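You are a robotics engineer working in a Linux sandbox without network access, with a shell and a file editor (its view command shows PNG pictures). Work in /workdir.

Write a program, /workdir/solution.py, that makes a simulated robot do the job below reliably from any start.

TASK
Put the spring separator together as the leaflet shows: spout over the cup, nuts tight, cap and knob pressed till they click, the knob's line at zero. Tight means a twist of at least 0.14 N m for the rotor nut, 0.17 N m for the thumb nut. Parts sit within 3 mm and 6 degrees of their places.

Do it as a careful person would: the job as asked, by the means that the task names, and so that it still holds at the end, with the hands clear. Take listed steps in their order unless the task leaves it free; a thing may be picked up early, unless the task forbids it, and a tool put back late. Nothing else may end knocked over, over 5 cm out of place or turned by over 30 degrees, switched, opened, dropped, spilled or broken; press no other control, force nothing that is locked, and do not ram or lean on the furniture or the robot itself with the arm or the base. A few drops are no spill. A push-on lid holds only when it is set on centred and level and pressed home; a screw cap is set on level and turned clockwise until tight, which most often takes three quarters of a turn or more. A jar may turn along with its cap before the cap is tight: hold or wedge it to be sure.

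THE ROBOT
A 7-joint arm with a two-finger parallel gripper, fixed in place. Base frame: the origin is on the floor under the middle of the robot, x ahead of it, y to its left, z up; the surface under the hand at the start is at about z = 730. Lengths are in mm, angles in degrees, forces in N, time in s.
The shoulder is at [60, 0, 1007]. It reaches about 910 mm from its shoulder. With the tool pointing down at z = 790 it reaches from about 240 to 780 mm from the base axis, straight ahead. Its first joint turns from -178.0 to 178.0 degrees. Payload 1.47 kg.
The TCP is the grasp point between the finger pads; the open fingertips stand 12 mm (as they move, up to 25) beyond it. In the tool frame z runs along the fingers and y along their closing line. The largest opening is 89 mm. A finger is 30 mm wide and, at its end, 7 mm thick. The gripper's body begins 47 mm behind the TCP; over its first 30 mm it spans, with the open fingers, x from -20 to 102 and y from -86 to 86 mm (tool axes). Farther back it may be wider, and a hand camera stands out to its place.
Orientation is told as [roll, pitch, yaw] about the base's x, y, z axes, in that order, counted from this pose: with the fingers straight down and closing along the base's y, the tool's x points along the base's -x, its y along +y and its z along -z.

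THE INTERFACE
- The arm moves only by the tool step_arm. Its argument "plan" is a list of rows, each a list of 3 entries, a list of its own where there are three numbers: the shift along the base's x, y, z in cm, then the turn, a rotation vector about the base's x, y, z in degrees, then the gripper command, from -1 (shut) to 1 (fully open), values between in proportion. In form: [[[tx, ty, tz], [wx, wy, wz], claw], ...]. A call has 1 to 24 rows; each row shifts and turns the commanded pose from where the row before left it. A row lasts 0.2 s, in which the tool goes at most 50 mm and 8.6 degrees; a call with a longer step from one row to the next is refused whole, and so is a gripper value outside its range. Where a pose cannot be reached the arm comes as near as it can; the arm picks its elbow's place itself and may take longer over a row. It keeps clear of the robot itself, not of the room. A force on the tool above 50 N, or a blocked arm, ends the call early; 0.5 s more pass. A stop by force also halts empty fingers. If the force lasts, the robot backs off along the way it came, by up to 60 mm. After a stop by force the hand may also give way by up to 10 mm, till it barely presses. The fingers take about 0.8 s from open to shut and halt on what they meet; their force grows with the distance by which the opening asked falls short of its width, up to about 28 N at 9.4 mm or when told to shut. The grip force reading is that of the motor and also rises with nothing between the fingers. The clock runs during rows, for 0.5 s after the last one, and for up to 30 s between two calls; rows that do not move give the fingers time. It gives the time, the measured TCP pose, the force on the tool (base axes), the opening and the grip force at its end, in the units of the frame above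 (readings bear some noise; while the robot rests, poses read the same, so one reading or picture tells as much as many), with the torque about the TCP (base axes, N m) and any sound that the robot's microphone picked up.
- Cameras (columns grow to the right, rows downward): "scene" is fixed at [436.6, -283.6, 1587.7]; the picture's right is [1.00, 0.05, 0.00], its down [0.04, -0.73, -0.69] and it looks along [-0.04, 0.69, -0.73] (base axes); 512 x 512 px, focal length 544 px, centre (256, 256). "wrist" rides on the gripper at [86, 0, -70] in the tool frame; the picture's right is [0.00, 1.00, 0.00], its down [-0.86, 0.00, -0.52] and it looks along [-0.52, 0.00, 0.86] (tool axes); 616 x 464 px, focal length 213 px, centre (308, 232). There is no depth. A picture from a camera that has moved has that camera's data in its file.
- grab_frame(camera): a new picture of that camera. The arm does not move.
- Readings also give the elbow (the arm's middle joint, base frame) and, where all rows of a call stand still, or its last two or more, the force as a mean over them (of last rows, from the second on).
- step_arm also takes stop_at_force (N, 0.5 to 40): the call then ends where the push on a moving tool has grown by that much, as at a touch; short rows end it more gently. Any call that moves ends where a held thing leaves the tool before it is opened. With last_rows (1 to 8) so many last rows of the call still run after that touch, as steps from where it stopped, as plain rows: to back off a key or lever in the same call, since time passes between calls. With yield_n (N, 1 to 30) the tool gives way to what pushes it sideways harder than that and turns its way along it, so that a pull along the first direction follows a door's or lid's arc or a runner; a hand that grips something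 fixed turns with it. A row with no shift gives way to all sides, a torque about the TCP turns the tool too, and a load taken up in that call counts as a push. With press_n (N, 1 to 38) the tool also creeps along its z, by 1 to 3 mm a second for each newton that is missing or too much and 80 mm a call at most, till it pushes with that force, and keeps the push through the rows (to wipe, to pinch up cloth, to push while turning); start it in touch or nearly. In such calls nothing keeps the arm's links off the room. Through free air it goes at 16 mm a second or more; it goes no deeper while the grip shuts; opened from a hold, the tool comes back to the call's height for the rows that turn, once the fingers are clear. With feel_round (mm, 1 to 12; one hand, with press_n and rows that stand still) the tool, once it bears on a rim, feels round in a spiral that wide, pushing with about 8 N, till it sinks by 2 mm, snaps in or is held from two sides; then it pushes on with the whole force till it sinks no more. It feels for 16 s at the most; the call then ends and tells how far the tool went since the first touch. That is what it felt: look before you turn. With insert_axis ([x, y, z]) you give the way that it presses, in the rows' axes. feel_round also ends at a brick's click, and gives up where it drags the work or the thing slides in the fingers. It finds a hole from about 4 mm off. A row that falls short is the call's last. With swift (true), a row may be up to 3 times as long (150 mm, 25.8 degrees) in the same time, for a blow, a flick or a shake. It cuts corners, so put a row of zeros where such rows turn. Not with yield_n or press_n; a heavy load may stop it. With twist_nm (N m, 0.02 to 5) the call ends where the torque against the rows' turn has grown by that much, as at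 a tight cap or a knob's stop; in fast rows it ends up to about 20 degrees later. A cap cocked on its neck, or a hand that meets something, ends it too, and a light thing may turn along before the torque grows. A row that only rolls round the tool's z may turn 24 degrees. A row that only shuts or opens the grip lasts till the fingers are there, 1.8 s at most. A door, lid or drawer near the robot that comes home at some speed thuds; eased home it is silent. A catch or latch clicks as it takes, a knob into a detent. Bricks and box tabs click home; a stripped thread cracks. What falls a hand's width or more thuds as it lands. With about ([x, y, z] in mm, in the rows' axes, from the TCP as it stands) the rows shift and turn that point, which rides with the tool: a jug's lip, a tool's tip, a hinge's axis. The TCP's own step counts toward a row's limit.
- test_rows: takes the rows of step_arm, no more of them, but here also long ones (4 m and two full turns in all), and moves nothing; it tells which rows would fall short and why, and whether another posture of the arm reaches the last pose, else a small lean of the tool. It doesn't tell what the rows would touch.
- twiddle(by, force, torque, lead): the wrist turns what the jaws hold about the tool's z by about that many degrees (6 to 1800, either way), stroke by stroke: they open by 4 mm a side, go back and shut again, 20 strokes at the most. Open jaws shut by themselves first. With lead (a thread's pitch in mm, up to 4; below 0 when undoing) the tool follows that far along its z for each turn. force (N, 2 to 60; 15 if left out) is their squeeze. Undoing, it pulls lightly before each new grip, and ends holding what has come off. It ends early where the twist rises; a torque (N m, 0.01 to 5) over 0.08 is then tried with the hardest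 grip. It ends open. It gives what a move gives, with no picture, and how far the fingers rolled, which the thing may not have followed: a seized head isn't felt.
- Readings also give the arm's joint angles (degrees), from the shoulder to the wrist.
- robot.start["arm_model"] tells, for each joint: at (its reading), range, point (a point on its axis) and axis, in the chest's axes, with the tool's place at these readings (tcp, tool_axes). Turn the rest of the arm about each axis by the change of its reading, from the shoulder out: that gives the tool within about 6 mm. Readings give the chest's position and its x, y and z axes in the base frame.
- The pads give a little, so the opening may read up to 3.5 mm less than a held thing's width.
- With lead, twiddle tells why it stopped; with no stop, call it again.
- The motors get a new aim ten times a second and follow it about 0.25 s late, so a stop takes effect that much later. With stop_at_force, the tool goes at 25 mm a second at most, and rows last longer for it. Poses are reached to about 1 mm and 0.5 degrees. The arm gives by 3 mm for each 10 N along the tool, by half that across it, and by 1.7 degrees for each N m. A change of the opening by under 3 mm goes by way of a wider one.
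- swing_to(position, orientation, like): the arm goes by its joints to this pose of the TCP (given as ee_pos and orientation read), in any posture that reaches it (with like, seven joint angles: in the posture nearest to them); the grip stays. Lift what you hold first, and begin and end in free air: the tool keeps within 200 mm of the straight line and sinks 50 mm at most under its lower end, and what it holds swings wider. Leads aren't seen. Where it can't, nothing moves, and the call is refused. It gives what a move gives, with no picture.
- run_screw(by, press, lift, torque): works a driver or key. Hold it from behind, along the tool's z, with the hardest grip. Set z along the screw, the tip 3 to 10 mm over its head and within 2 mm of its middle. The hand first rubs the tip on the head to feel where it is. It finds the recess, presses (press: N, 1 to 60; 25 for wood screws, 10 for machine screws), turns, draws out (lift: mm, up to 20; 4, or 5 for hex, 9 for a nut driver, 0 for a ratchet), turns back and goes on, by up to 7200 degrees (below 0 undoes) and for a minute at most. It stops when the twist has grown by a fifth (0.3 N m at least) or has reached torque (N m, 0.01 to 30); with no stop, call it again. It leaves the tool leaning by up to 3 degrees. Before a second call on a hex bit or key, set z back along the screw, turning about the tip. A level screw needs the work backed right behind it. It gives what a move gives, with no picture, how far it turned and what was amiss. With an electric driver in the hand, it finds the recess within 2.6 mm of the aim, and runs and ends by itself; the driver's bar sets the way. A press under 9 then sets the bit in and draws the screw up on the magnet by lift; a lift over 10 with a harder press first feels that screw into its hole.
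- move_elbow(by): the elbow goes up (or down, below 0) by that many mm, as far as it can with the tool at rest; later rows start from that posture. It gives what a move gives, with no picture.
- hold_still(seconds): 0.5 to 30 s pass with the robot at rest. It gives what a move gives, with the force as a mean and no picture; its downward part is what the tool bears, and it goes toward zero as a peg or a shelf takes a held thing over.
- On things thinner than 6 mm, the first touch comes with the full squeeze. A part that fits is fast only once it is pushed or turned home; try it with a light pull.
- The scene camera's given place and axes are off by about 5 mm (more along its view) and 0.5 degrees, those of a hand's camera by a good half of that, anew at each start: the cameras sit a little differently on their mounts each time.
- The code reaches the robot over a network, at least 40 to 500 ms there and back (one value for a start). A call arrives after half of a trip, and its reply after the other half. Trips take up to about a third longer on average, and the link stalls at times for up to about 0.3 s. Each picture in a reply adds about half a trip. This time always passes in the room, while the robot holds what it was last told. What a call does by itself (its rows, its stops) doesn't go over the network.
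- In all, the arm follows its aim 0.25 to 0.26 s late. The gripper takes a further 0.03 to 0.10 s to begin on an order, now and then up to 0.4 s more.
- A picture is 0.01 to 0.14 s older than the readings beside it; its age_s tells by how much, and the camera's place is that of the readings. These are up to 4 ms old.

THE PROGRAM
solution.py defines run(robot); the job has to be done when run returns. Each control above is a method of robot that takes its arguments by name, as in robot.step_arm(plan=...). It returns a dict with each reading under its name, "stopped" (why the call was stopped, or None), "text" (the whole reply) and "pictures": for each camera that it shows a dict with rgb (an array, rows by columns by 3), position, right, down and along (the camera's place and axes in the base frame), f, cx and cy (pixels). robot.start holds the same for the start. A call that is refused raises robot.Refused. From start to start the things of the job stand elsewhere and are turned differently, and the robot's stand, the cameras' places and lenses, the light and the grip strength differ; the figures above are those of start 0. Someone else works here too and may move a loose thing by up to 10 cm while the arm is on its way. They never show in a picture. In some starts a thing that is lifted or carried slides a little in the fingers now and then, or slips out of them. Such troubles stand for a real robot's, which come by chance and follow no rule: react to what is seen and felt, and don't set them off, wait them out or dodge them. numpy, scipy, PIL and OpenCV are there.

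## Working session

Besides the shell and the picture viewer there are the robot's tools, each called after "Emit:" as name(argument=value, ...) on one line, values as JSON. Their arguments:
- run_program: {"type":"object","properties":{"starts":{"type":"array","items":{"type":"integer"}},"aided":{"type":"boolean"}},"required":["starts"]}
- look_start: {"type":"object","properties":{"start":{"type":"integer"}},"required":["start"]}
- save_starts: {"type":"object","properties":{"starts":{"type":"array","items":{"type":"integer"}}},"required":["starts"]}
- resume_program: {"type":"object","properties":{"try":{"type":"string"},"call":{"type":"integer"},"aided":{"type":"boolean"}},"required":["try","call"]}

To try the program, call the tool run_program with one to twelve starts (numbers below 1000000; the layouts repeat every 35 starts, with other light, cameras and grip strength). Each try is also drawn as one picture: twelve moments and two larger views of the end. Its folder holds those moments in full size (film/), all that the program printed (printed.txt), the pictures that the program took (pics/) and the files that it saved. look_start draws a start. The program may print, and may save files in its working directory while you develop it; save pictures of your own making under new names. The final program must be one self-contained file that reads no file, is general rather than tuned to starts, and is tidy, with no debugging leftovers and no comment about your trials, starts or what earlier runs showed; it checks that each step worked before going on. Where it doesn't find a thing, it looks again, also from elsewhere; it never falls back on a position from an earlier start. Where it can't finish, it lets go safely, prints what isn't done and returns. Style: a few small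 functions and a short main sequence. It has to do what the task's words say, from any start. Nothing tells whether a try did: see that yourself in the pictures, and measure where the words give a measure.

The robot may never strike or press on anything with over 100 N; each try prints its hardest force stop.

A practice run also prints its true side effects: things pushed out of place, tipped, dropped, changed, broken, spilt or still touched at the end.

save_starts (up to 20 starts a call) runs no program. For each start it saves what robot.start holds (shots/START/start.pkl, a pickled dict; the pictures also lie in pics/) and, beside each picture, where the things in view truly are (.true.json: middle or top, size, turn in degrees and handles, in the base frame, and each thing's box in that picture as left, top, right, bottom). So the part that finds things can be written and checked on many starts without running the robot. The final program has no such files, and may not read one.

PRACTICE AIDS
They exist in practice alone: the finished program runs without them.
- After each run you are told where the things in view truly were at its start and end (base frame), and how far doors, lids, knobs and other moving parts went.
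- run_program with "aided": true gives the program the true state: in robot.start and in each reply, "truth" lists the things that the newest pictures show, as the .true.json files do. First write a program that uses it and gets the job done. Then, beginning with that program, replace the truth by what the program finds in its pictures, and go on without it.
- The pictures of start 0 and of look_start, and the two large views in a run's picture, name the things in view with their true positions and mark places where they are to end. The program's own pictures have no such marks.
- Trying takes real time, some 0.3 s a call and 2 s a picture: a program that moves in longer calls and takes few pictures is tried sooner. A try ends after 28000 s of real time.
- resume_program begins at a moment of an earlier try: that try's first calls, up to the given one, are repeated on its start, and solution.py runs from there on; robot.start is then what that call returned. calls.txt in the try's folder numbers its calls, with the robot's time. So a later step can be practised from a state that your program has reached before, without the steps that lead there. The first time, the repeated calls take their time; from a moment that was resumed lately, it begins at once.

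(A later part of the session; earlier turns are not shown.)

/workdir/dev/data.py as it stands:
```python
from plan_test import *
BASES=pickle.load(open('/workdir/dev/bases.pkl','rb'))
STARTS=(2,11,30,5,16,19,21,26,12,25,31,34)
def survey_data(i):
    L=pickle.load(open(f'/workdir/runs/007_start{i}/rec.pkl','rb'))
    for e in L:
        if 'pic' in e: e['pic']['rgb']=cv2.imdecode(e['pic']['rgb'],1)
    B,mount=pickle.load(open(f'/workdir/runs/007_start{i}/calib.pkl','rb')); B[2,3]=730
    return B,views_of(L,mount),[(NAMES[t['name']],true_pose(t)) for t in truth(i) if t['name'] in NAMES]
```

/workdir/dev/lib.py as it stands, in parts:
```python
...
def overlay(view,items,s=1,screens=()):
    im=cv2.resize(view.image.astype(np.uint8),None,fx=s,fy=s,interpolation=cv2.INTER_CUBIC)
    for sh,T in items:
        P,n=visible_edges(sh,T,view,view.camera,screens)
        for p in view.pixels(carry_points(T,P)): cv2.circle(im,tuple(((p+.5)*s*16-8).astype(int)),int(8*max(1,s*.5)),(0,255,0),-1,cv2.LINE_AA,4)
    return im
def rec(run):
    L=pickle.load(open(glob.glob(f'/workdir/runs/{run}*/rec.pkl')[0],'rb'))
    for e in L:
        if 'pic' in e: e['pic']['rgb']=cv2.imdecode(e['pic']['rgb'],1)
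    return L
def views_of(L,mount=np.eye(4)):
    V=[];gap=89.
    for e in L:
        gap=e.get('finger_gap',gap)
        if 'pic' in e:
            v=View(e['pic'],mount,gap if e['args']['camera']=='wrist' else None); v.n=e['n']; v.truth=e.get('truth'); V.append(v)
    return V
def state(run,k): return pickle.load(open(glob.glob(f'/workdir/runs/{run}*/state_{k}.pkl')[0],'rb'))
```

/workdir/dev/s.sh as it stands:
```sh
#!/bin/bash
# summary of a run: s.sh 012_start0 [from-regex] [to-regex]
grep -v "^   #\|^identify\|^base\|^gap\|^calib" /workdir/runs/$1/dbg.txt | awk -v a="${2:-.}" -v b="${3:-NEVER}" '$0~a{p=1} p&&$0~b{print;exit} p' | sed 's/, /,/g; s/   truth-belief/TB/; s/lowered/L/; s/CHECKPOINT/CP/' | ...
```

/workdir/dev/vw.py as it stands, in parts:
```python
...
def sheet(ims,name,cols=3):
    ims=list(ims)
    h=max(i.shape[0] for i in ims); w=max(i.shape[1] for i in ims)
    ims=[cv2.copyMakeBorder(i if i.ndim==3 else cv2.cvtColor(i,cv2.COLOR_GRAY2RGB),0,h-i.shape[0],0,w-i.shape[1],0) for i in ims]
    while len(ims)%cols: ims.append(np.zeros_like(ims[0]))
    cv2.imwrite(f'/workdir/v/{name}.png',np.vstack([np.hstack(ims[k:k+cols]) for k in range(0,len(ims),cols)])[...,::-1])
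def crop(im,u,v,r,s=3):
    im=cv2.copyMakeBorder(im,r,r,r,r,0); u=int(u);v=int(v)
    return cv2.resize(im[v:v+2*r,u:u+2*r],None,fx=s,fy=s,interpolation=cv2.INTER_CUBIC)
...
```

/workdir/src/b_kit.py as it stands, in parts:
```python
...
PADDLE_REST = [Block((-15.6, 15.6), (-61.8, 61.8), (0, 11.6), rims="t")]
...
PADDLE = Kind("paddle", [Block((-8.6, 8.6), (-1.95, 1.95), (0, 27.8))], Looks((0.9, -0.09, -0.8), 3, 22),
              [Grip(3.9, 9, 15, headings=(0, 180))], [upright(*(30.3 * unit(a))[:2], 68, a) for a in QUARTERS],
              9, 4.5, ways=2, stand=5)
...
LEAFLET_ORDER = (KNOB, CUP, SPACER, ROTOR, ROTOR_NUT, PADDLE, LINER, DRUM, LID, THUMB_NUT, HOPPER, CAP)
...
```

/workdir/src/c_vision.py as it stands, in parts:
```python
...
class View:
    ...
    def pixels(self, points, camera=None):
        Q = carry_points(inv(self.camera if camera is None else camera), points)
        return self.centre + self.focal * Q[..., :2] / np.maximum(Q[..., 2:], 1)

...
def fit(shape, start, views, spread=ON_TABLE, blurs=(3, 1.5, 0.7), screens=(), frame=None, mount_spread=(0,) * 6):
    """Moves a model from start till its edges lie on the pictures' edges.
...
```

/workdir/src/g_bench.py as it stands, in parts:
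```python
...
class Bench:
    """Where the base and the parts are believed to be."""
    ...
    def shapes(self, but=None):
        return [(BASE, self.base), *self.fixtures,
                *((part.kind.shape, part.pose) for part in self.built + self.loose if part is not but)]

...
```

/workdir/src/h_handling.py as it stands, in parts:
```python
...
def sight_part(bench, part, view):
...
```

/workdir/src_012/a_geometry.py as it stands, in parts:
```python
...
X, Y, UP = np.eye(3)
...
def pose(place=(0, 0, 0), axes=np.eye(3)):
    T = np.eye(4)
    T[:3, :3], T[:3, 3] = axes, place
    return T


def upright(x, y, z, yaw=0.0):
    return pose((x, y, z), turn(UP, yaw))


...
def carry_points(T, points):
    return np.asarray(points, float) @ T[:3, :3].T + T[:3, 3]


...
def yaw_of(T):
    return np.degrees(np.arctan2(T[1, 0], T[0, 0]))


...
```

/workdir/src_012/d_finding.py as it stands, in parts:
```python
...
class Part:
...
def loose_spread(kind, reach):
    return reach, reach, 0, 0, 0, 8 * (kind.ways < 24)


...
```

```bash
cd /workdir; dev/s.sh 012_start34 "CHECKPOINT 6" "CHECKPOINT 8" | cut -c1-900; cd dev; cat det3.py; python3 - <<'E'
from plan_test import *
L=rec('012_start0'); s=state('012_start0',8)
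V={v.n:v for v in views_of(L,s['mount'])}
b=Bench(s['base']); b.loose=[Part(LEAFLET_ORDER[kk],T,d) for kk,T,d in s['loose']]; b.fixtures=[(PADDLE_REST,T) for T in s['fix']]
p=[p for p in b.loose if p.kind is PADDLE][0]; T=upright(322,230,735,50)
print((inv(T)@p.pose)[:3,3],yaw_of(p.pose))
for n in (328,331):
    for sh in (0,-6,6):
        f=fit(PADDLE.shape,p.pose@pose(X*sh),[V[n]],loose_spread(PADDLE,3),screens=b.shapes(p)); print(n,sh,(inv(T)@f.pose)[:3,3].round(1),round(yaw_of(f.pose),1),round(f.score,2),f.points)
    sight_part(b,p,V[n]); print((inv(T)@p.pose)[:3,3].round(1))
L=rec('012_start34'); s=state('012_start34',7)
V={v.n:v for v in views_of(L,s['mount'])}; v=V[s['n']]
im=overlay(v,[(PADDLE.shape,s['base']@PADDLE.seats[1])],3); u=v.pixels([carry_points(v.tool,UP*45)])[0]*3
sheet([crop(im,u[0],u[1],200,2)],'p2',1)
E
```

```text
CP 6 call 304 | 
PLAN paddle 0.0 0.0 3.9 -0.0 21.94 -6.32 | see paddle [0.35,-0.28] -0.06 0.65 0.54 51 | see paddle [0.2,0.3] -1.06 0.66 0.54 46 | slide [-0.25,-0.05] 0.69 15 | TB [-0.04,-0.01,0.04] yaw 0.0 tilt 1 1.2 | slide [-0.03,-0.18] 0.66 16 | TB [-0.86,0.41,0.33] yaw 0.0 tilt 0 0.1 | L -0.55 [0.07,0.2] | 
SEATED paddle [0.07,-0.71,-0.51] 0.53 0.64 0.54 44 |    TRUTH-seat [-0.3,-0.34,0.0] yaw -0.0 tilt 0 0.0 | CP 7 call 324 | 
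PLAN paddle 0.0 0.0 3.9 -0.0 26.31 80.82 | see paddle [0.24,-0.24] 0.37 0.68 0.54 50 | see paddle [0.33,0.01] -0.1 0.73 0.54 44 | slide [1.18,0.35] 0.51 13 | refit [1.65,0.27,-0.53] [-0.08,1.9,0.44] 0.49 14 | TB [-1.26,0.08,-1.11] yaw 0.5 tilt 1 1.8 | slide [0.78,0.04] 0.32 16 | TB [-1.17,-0.19,-1.06] yaw -0.1 tilt 2 0.2 | L 8.73 [-0.71,0.48] | L 8.73 [-0.57,0.9] | L 9.13 [-1.78,0.54] | L -0.27 [1.76,-0.02] | 
SEATED paddle [-0.02,0.41,1.67] 0.09 0.66 0.54 4 |    TRUTH-seat [0.3,0.26,0.0] yaw -0.0 tilt 0 0.0 | CP 8 call 349 | 
from data import *
import lib
wanted=[k for k in LEAFLET_ORDER for s in k.seats]
for i in map(int,sys.argv[1:]):
    B,V,P=survey_data(i); t=time.time(); log=[]
    lib.dbg=lambda *a: log.append(a)
    C=Chart(V,B); parts=find_parts(C,wanted); t1=time.time()-t
    s=''
    for p in parts:
        k,T=min([(k,T) for k,T in P if k is p.kind],key=lambda e:apart(e[1],p.pose))
        s+=f" {k.name[:5]}:{apart(T,p.pose):.1f}"+(f"/{wrap(yaw_of(p.pose)-yaw_of(T),360/k.ways):.0f}" if k.ways<24 else '')
    L=C.leaflet()
    print(i,len(parts),s,'\n    ',' '.join(f'{a[3]:.2f}' for a in log),'leaf',np.round(carry_points(inv(B),L[[0,-28]])[:,:2]).tolist() if len(L) else None,round(t1),round(time.time()-t))
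[8.7583709  1.97400783 0.        ] 45.11348728590879
328 0 [ 9.5 -0.2  0. ] 47.9 0.64 51
328 -6 [0.3 0.1 0. ] 47.8 0.58 49
328 6 [16.1 -0.5  0. ] 47.2 0.36 63
[ 9.5 -0.2  0. ]
331 0 [8.6 0.1 0. ] 49.2 0.45 57
331 -6 [0.4 0.2 0. ] 49.2 0.67 49
331 6 [17.2 -0.1  0. ] 50.9 0.37 56
[0.4 0.2 0. ]
```

View /workdir/v/p2.png

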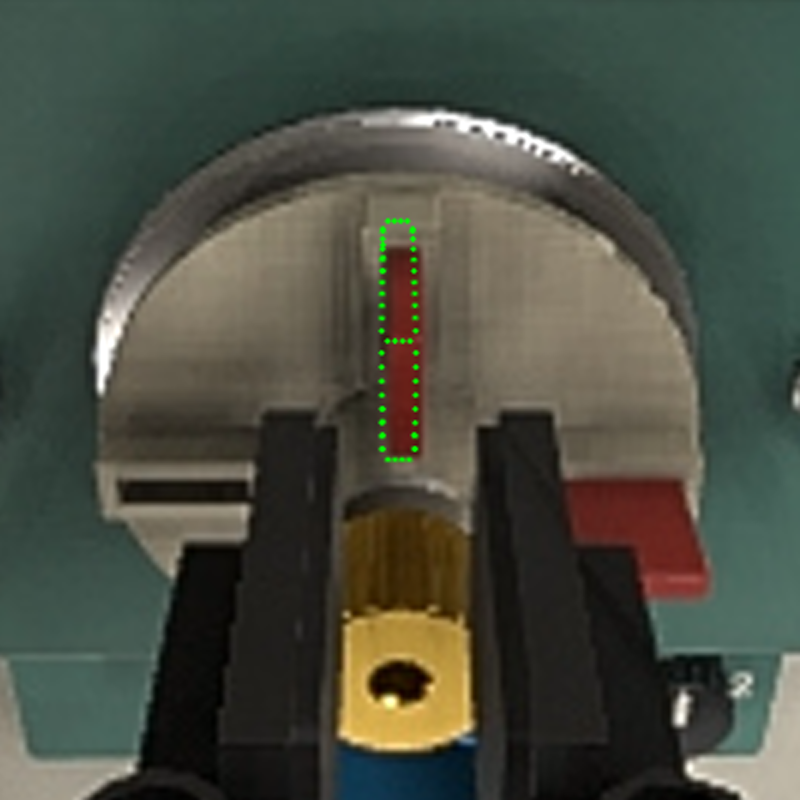

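```bash
cd /workdir; ls; wc -l src/*; cat dev/build.sh
```

```text
dev
pics
runs
shots
solution.py
src
src_012
src_old
start0
v
  188 src/a_geometry.py
  109 src/b_kit.py
  154 src/c_vision.py
  130 src/d_finding.py
  134 src/e_arm.py
   75 src/f_plan.py
  126 src/g_bench.py
  240 src/h_handling.py
  147 src/i_job.py
 1303 total
#!/bin/bash
cd /workdir
if [ -z "$1" ]; then cat src/*.py > solution.py; else cat src/*.py dev/rec.py dev/common.py dev/$1.py > solution.py; fi
python3 -c "import ast;ast.parse(open('/workdir/solution.py').read())"; date
```

```bash
cd /workdir; cat src/a_geometry* src/b_kit* src/c_vision*
```

```text
"""Puts the spring separator together in the order of its leaflet.

Every thing is known as a small solid model whose edges are fitted to the hand camera's pictures.
Lengths are in mm and angles in degrees. Poses are 4 x 4 matrices in the robot's base frame.
"""
import re
from dataclasses import dataclass
from itertools import product

import cv2
import numpy as np
from numpy.linalg import inv, norm
from scipy.spatial.transform import Rotation


class Trouble(Exception):
    """A step did not work out."""


# ---------------------------------------------------------------- poses

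X, Y, UP = np.eye(3)
TOOL_DOWN = np.diag([-1.0, 1.0, -1.0])


def turn(axis, angle):
    return Rotation.from_rotvec(np.asarray(axis, float) * angle, degrees=True).as_matrix()


def pose(place=(0, 0, 0), axes=np.eye(3)):
    T = np.eye(4)
    T[:3, :3], T[:3, 3] = axes, place
    return T


def upright(x, y, z, yaw=0.0):
    return pose((x, y, z), turn(UP, yaw))


def nudge(six):
    return pose(six[:3], turn(six[3:6], 1))


def raised(T, dz):
    return pose(UP * dz) @ T


def tool_pose(place, heading, pitch=0.0):
    """Fingers down, the camera's side toward heading; pitch swings the fingers that way too."""
    return pose(place, turn(UP, heading + 180) @ TOOL_DOWN @ turn(Y, pitch))


def carry_points(T, points):
    return np.asarray(points, float) @ T[:3, :3].T + T[:3, 3]


def unit(angle):
    a = np.radians(angle)
    return np.stack([np.cos(a), np.sin(a), 0 * a], -1)


def wrap(angle, period=360):
    return (angle + period / 2) % period - period / 2


def yaw_of(T):
    return np.degrees(np.arctan2(T[1, 0], T[0, 0]))


def tilt_of(T):
    return np.degrees(np.arccos(min(1.0, abs(T[2, 2]))))


def apart(A, B):
    return norm(A[:2, 3] - B[:2, 3])


def rotation_between(A, B):
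    return Rotation.from_matrix(B[:3, :3] @ A[:3, :3].T).as_rotvec(degrees=True)


# ---------------------------------------------------------------- solids
# A solid tells which points are inside it. It lists the edges that a camera sees, and the lines that
# cover its skin, as rows of point and tangent.

def line(a, b):
    a, b = np.array(a, float), np.array(b, float)
    count = int(2 + 1.1 * norm(b - a) ** 0.62)
    along = (np.arange(count) + 0.8) / (count + 0.6)
    return np.c_[a + along[:, None] * (b - a), np.tile((b - a) / norm(b - a), (count, 1))]


def arc(centre, radius, start=0.0, span=360.0):
    count = max(2, int((14 + 1.6 * radius) * span / 360))
    out = unit(start + span * (np.arange(count) + 0.5) / count)
    return np.c_[centre + radius * out, np.cross(UP, out)]


class Round:
    """An upright tube or cone; rims names the circles that show (b: bottom, t: top)."""

    def __init__(self, z, radius, bore=0.0, at=(0, 0), rims="bt"):
        self.z, self.at, self.rims = z, np.array([*at, 0.0]), rims
        self.radius, self.bore = np.resize(radius, 2), np.resize(bore, 2)

    def inside(self, P):
        r, z = np.hypot(P[..., 0] - self.at[0], P[..., 1] - self.at[1]), P[..., 2]
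        return ((z > self.z[0]) & (z < self.z[1]) & (r < np.interp(z, self.z, self.radius) - 0.15)
                & (r >= np.interp(z, self.z, self.bore) * 1.005))

    def edges(self, eye):
        found = [arc(self.at + UP * self.z[k], r) for k in (0, 1) if "bt"[k] in self.rims
                 for r in (self.radius[k], self.bore[k]) if r]
        e, height = eye - self.at, self.z[1] - self.z[0]
        graze = (self.radius[0] + np.diff(self.radius)[0] * (e[2] - self.z[0]) / height) / (norm(e[:2]) + 1e-6)
        if abs(graze) < 1 and height > 4.5:
            for side in (-1, 1):
                out = unit(np.degrees(np.arctan2(e[1], e[0]) + side * np.arccos(graze)))
                found.append(line(*(self.at + out * r + UP * z for r, z in zip(self.radius, self.z))))
        return found

    def skin(self):
        levels = np.linspace(*self.z, 2 + int(np.ptp(self.z) / 8))
        return [arc(self.at + UP * z, np.interp(z, self.z, self.radius)) for z in levels]


class Block:
    """A box; rims names the edges that show (b: bottom, t: top, v: upright)."""

    def __init__(self, x, y, z, axes=np.eye(3), rims="btv", solid=True):
        self.low, self.high = np.array([x, y, z], float).T
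        self.axes, self.solid = axes, solid
        corners = [(x[0], y[0]), (x[1], y[0]), (x[1], y[1]), (x[0], y[1])]
        self.frame = [(kind, line(axes @ a, axes @ b)) for p, q in zip(corners, corners[1:] + corners[:1])
                      for kind, a, b in (("b", (*p, z[0]), (*q, z[0])), ("t", (*p, z[1]), (*q, z[1])),
                                         ("v", (*p, z[0]), (*p, z[1])))]
        self.lines = [edge for kind, edge in self.frame if kind in rims]

    def inside(self, P):
        Q = P @ self.axes
        return ((Q > self.low + 0.1) & (Q < self.high - 0.1)).all(-1) & self.solid

    def edges(self, eye):
        return self.lines

    def skin(self):
        return [edge for _, edge in self.frame]


class Lozenge:
    """A plate stretched over a big circle and two small ones at either side of it."""

    def __init__(self, z, radius, ear, span):
        self.z, self.radius, self.tip = z, radius, span + ear
        angle = np.degrees(np.arccos((radius - ear) / span))
        self.normal, top = unit(angle), UP * z[1]
        self.lines = []
        for half in (0, 180):
            ear_at = top + span * unit(half)
            self.lines += [arc(top, radius, half + angle, 180 - 2 * angle), arc(ear_at, ear, half - angle, 2 * angle)]
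            self.lines += [line(top + radius * n, ear_at + ear * n) for n in unit(half + np.array([-angle, angle]))]

    def inside(self, P):
        Q = abs(P)
        return ((P[..., 2] > self.z[0]) & (P[..., 2] < self.z[1]) & (Q @ self.normal < self.radius - 0.3)
                & (Q[..., 0] < self.tip - 1) & (Q[..., 1] < self.radius - 1))

    def edges(self, eye):
        return self.lines

    def skin(self):
        return self.lines


def edges_of(shape, eye):
    return np.vstack([edge for solid in shape for edge in solid.edges(eye)])


def skin_of(shape):
    return np.vstack([edge for solid in shape for edge in solid.skin()])[:, :3]


def hidden_by(shape, points, eye, steps=np.geomspace(0.6, 190, 48)):
    length = norm(eye - points, axis=1)[:, None]
    rays = points[:, None] + ((eye - points) / length)[:, None] * np.minimum(steps, length)[..., None]
    return np.any([solid.inside(rays).any(1) for solid in shape], 0)


# ---------------------------------------------------------------- the kit
# The base's frame lies on the table under the spindle: x along the tie rods, -y toward the cup.
# A part's frame lies in the middle of its underside. A tint is log(R/G), log(B/G) and log(G),
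# counted from the table's own.

TABLE_Z = 730.0
PITCH = 1.0
RODS = (-68.0, 68.0)
QUARTERS = (0, 90, 180, 270)
BASE = [Block((-87, 87), (-65.3, 65), (0, 48.2), rims="tv"), Block((-87, 87), (-137.1, -60), (0, 14.5), rims="t"),
        Round((48, 51.9), 47.25, rims="t"), *(Round((54, 156), 2.85, at=(x, 0), rims="") for x in RODS),
        Round((52, 61.5), 7.6, rims=""), Block((-5, 5), (-5, 5), (62, 86), rims="v"), Round((86, 99), 2.9, rims="")]
PADDLE_REST = [Block((-15.6, 15.6), (-61.8, 61.8), (0, 11.6), rims="t")]
LEAFLET = np.array([(x, 0.35 * z, z) for x in range(-220, 221, 10) for z in range(0, 271, 10)])


@dataclass(frozen=True)
class Grip:
    """A way to hold a part.

    width: what lies between the pads; spare: how much wider they open; low: the least height of the
    fingertips on the part; side: how far a pinched wall is from the part's axis.
    """
    width: float
    spare: float
    low: float
    side: float = 0.0
    headings: tuple = tuple(range(0, 360, 15))


@dataclass(frozen=True)
class Looks:
    """From above a part has this tint within radius at this height; mark: points of a tint that tells its turn."""
    tint: tuple
    radius: float
    height: float
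    mark: tuple = ()
    mark_tint: tuple = ()


@dataclass(frozen=True, eq=False)
class Kind:
    """A kind of part.

    sink: how far above its seat it first meets the machine; play: how far above its seat it is past every rim;
    ways: in how many turns it is alike;
    thread, snap: how much of the way home is screwed or pressed; tight: the twist (N m) that it must bear;
    stand: its height on the table.
    """
    name: str
    shape: list
    looks: Looks
    grips: list
    seats: list
    sink: float
    play: float
    ways: int = 24
    thread: float = 0.0
    snap: float = 0.0
    tight: float = 0.0
    stand: float = 0.0


def wall_grips(width, low, radius):
    return [Grip(width, 16, low, side) for side in (-radius, radius)]


BLACK = (-0.02, 0.05, -0.9)
KNOB = Kind("knob", [Round((0, 15.8), 12.1), Block((-1.2, 1.2), (1, 11), (15.8, 17), rims="t")],
            Looks(BLACK, 10, 16, tuple((0, y, 17) for y in range(5, 11)), (0, 0, 1)),
            [Grip(24.2, 12, 6)], [upright(60, -104, 16.7)], 9.3, 3.5, ways=1, snap=1.3)
CUP = Kind("cup", [Round((0, 40), (23, 27.3), (0, 24.8))], Looks((-1.14, 0.56, -1.08), 22, 40),
           [Grip(54, 12, 24)], [upright(0, -102, 16)], 6, 1.3)
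SPACER = Kind("spacer", [Round((0, 10), 13.6, 8.3)], Looks(BLACK, 11, 10),
              [Grip(27.2, 12, 1.5)], [upright(0, 0, 53)], 47, 4.5)
ROTOR = Kind("rotor", [
    Round((0, 4.5), 44.05, rims="t"), Round((4.5, 26), 12.5, rims="t"),
    Block((-4.9, 4.9), (-4.9, 4.9), (25, 26), rims="t", solid=False),
    *(Block((18.3, 42.6), (-5, 5), (4.5, 13.6), turn(UP, a), "t") for a in QUARTERS),
    *(Block((21.3, 39.6), (-2.1, 2.1), (5, 13.6), turn(UP, a), "t", False) for a in QUARTERS)],
    Looks((0.02, -0.06, -0.15), 25, 13.6), [Grip(25, 12, 15)], [upright(0, 0, 63)], 37, 7, ways=4)
ROTOR_NUT = Kind("rotor nut", [Round((5.2, 22), 11.9), Round((21, 22), 3.4, rims="t"), Round((0, 5.2), 7.5, rims="")],
                 Looks((0.23, -0.88, -0.35), 10, 22), [Grip(23.8, 12, 8)], [upright(0, 0, 89)],
                 11, 2.7, thread=6, tight=0.14)
PADDLE = Kind("paddle", [Block((-8.6, 8.6), (-1.95, 1.95), (0, 27.8))], Looks((0.9, -0.09, -0.8), 3, 22),
              [Grip(3.9, 9, 15, headings=(0, 180))], [upright(*(30.3 * unit(a))[:2], 68, a) for a in QUARTERS],
              9, 4.5, ways=2, stand=5)
LINER = Kind("liner", [Round((0, 40), 50.25, 48.1)], Looks((0, 0, -0.7), 40, 40),
             wall_grips(4.3, 27, 49), [upright(0, 0, 50)], 62, 2)
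DRUM = Kind("drum", [Round((0, 88), 54.6, 51.6), Block((-13.3, 13.3), (-70.6, -41), (60.7, 86.4), turn(X, 22)),
                     Block((-13.5, 13.5), (-63.2, -53), (36, 70), rims="tv")],
            Looks((-0.06, 0.01, -0.06), 50, 88,
                  tuple((x, y, z) for x in range(-12, 13, 6) for y, z in ((-60, 62), (-70, 56), (-80, 52))), (1, -1, 0)),
            wall_grips(5.6, 64, 52.3), [upright(0, 0, 50)], 62, 5, ways=1)
LID = Kind("lid", [Lozenge((6, 10.5), 56.7, 10.5, 68), Round((10.5, 29), 21.1, 14.75, rims="t"),
                   *(Round((10, 10.9), 3.2, at=(x, 0), rims="t") for x in RODS)],
           Looks((-0.04, 0.08, -0.6), 30, 10), [Grip(42.2, 12, 13)], [upright(0, 0, 133)], 20, 2.5, ways=2)
THUMB_NUT = Kind("thumb nut", [Round((5.6, 16), 12.3), Round((15, 16), 3, rims="t"), Round((0, 5.6), 8, rims="")],
                 Looks(BLACK, 10, 16), [Grip(24.6, 12, 4)], [upright(x, 0, 144) for x in RODS],
                 13, 3, thread=6, tight=0.17)
HOPPER = Kind("hopper", [Round((38.5, 52), 28, 25.1, rims="t"), Round((18, 38.5), (17, 28), rims=""),
                         Round((13.8, 16.8), 19.2), Round((0, 13.8), 13.7, rims="")],
              Looks((0.64, -0.9, -1.05), 22, 52), [Grip(56, 12, 37)], [upright(0, 0, 148.3)], 14, 6)
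CAP = Kind("cap", [Round((6, 8.95), 28.6, rims="t"), Round((8.95, 24), 7.5, rims="t")], Looks((0, 0.03, 0.3), 24, 8.95),
           [Grip(15, 12, 10.5)], [upright(0, 0, 194.3)], 7, 2, snap=2)
LEAFLET_ORDER = (KNOB, CUP, SPACER, ROTOR, ROTOR_NUT, PADDLE, LINER, DRUM, LID, THUMB_NUT, HOPPER, CAP)
PLAINEST_FIRST = (CUP, HOPPER, ROTOR_NUT, PADDLE, LID, CAP, ROTOR, LINER, DRUM, KNOB, SPACER, THUMB_NUT)


# ---------------------------------------------------------------- seeing

CAMERA_IN_TOOL = pose((86.37, 0, -69.93), np.array([[0, 1, 0], [-0.85584, 0, -0.51724], [-0.51724, 0, 0.85584]]).T)
ON_TABLE = (6, 6, 0, 0, 0, 8)


class View:
    """A picture with its camera's pose; mount corrects the pose that is given with it."""

    def __init__(self, picture, mount=np.eye(4), gap=None):
        axes = Rotation.from_matrix(np.c_[picture["right"], picture["down"], picture["along"]]).as_matrix()
        self.given = pose(picture["position"], axes)
        self.camera, self.tool = self.given @ mount, self.given @ inv(CAMERA_IN_TOOL)
        self.focal, self.centre = picture["f"], np.array([picture["cx"], picture["cy"]]) - 0.5
        self.image = picture["rgb"].astype(np.float32)
        self.free = np.zeros(self.image.shape[:2], np.uint8)
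        self.free[3:-3, 3:-3] = 1
        if gap is not None:
            self.blank_hand(gap / 2, mount)

    def blank_hand(self, half, mount):
        tip = fingertip(2 * half)
        self.free[388:] = 0
        for side in (-1, 1):
            for x, y, z in ((15.7, (half - 0.7, half + 8.5), (tip - 38, tip)), (17, (half, half + 17), (-30, tip - 19)),
                            (15, (half + 8, half + 30), (-50, tip - 42))):
                corners = [(a, side * b, c) for a in (-x, x) for b in y for c in z]
                outline = self.pixels(corners, CAMERA_IN_TOOL @ mount)
                cv2.fillConvexPoly(self.free, cv2.convexHull(outline.round().astype(np.int32)), 0)

    def pixels(self, points, camera=None):
        Q = carry_points(inv(self.camera if camera is None else camera), points)
        return self.centre + self.focal * Q[..., :2] / np.maximum(Q[..., 2:], 1)

    def on_level(self, uv, z):
        ray = self.camera[:3, :3] @ np.r_[(uv - self.centre) / self.focal, 1]
        return self.camera[:3, 3] + ray * (z - self.camera[2, 3]) / ray[2]

    def sees(self, uv):
        return self.sample(uv, self.free, cv2.INTER_NEAREST) > 0

    def sample(self, uv, image=None, how=cv2.INTER_CUBIC):
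        image = self.image if image is None else image
        grid = uv.astype(np.float32).reshape(-1, uv.shape[-2], 2)
        values = cv2.remap(image, grid, None, how, borderMode=cv2.BORDER_REPLICATE)
        return values.reshape(uv.shape[:-1] + image.shape[2:])

    def steps_across(self, uv, normals, width):
        """Along each normal: where the colour changes fastest, and how strongly (0 to 1)."""
        offsets = np.arange(-width - 1, width + 1.01, 0.5)
        tangents = normals[:, ::-1] * [1, -1]
        profile = sum(self.sample((uv + k * tangents)[:, None] + offsets[:, None] * normals[:, None])
                      for k in (-1, 0, 1)) / 3
        slope = norm(profile[:, 2:] - profile[:, :-2], axis=2) / (profile[:, 1:-1].mean(2) + 40)
        a, b, c = slope[:, :-2], slope[:, 1:-1], slope[:, 2:]
        peak = (b > a) & (b >= c)
        places = offsets[2:-2] + peak * 0.25 * (a - c) / np.minimum(a - 2 * b + c, -1e-9)
        return places, peak * b ** 2 / (b ** 2 + 0.01) * (0.5 + 0.5 * b / (b + 0.3))


def visible_edges(shape, T, view, camera, screens=()):
    """The model's edge points that this view shows, with their normals in the picture."""
    eye = (inv(T) @ camera)[:3, 3]
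    edges = edges_of(shape, eye)
    edges = edges[view.sees(view.pixels(carry_points(T, edges[:, :3]), camera))]
    for other, U in [(shape, T), *screens]:
        edges = edges[~hidden_by(other, carry_points(inv(U) @ T, edges[:, :3]), (inv(U) @ camera)[:3, 3])]
    uv, ahead = (view.pixels(carry_points(T, edges[:, :3] + k * edges[:, 3:]), camera) for k in (0, 0.1))
    return edges[:, :3], (ahead - uv)[:, ::-1] * [1, -1] / (norm(ahead - uv, axis=1)[:, None] + 1e-9)


@dataclass
class Fit:
    pose: np.ndarray
    score: float = 0.0
    points: int = 0
    mount: np.ndarray = None


def fit(shape, start, views, spread=ON_TABLE, blurs=(3, 1.5, 0.7), screens=(), frame=None, mount_spread=(0,) * 6):
    """Moves a model from start till its edges lie on the pictures' edges.

    spread is how far it may be off along and about the axes of frame (its own, if none is given),
    mount_spread the same for the camera on its mount; blurs are the match widths in pixels.
    """
    frame = start if frame is None else frame
    spread = np.r_[spread, mount_spread].astype(float)
    free, state = np.flatnonzero(spread), np.zeros(12)

    def poses(s):
        return frame @ nudge(s[:6]) @ inv(frame) @ start, nudge(s[6:])

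    def project(s):
        T, mount = poses(s)
        return [view.pixels(carry_points(T, P), view.camera @ mount) for view, P, _ in seen]

    for blur in blurs:
        T, mount = poses(state)
        seen = [(view, *visible_edges(shape, T, view, view.camera @ mount, screens)) for view in views]
        seen = [entry for entry in seen if len(entry[1])]
        if not seen:
            return Fit(T, 0.0, 0, mount)
        uv, normals = project(state), np.vstack([entry[2] for entry in seen])
        places, strength = map(np.vstack, zip(*(view.steps_across(at, n, np.ceil(2 + 2 * blur))
                                                for (view, _, n), at in zip(seen, uv))))
        slopes = np.stack([((np.vstack(project(state + 0.02 * e)) - np.vstack(uv)) * normals).sum(1) / 0.02
                           for e in np.eye(12)[free]], 1)
        step = np.zeros(len(free))
        for _ in range(12):
            match = strength * np.exp(-0.5 * ((places - (slopes @ step)[:, None]) / blur) ** 2)
            total = match.sum(1)
            weight, target = total / (total + 0.25) / blur ** 2, (match * places).sum(1) / (total + 1e-9)
            step = np.linalg.solve(slopes.T @ (slopes * weight[:, None]) + np.diag(spread[free] ** -2),
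                                   slopes.T @ (weight * target) - state[free] / spread[free] ** 2)
        state[free] += step
    T, mount = poses(state)
    return Fit(T, match.max(1).mean(), len(match), mount)


def best_fit(shape, starts, views, spread, **options):
    """The best of the fits from several starts; the first is kept unless another is clearly better."""
    fits = [fit(shape, start, views, spread, **options) for start in starts]
    return max(fits, key=lambda found: found.score * (1.1 if found is fits[0] else 1))


def guess_base(view):
    """The base's rough pose from its green top faces, or None."""
    logs = np.log(cv2.GaussianBlur(view.image, (0, 0), 0.8) + 8)
    red, green, blue = (logs - np.median(logs[view.free > 0], axis=0)).transpose(2, 0, 1)
    teal = ((green - red > 0.13) & (blue - green < 0.75 * (green - red)) & (blue > red)).astype(np.uint8) & view.free
    count, _, stats, centres = cv2.connectedComponentsWithStats(cv2.dilate(teal, np.ones((3, 3))))
    x, y = np.mgrid[-80:81:16, -130:61:14].reshape(2, -1)
    faces = np.c_[x, y, np.where(y > -65, 48, 14)]
    green_at = faces[(np.hypot(x, y) > 52) & (np.hypot(x, y + 104) > 34)]
    outside = np.vstack(Block((-96, 96), (-146, 74), (0, 20), rims="t").lines)[:, :3]
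    other_at = np.vstack([faces[np.hypot(x, y) < 42], outside])
    shifts = np.mgrid[-60:61:5, -60:61:5, 0:1].reshape(3, -1).T
    best = (0.45, None)
    for blob in 1 + np.argsort(-stats[1:, cv2.CC_STAT_AREA])[:2]:
        middle = view.on_level(centres[blob], TABLE_Z + 30)
        for yaw in range(0, 360, 5):
            T = upright(*(middle + 36 * unit(yaw + 90))[:2], TABLE_Z, yaw)
            on, off = (view.sample(view.pixels(shifts[:, None] + carry_points(T, P)), teal, cv2.INTER_NEAREST).mean(1)
                       for P in (green_at, other_at))
            k = (on - off).argmax()
            best = max(best, (on[k] - off[k], pose(shifts[k]) @ T), key=lambda entry: entry[0])
    return best[1]


def fingertip(gap):
    """How far the fingertips stand beyond the TCP at this opening."""
    return np.interp(gap, (0, 20, 36, 53, 71, 89), (24.5, 24.7, 24, 22, 18.2, 12))
```

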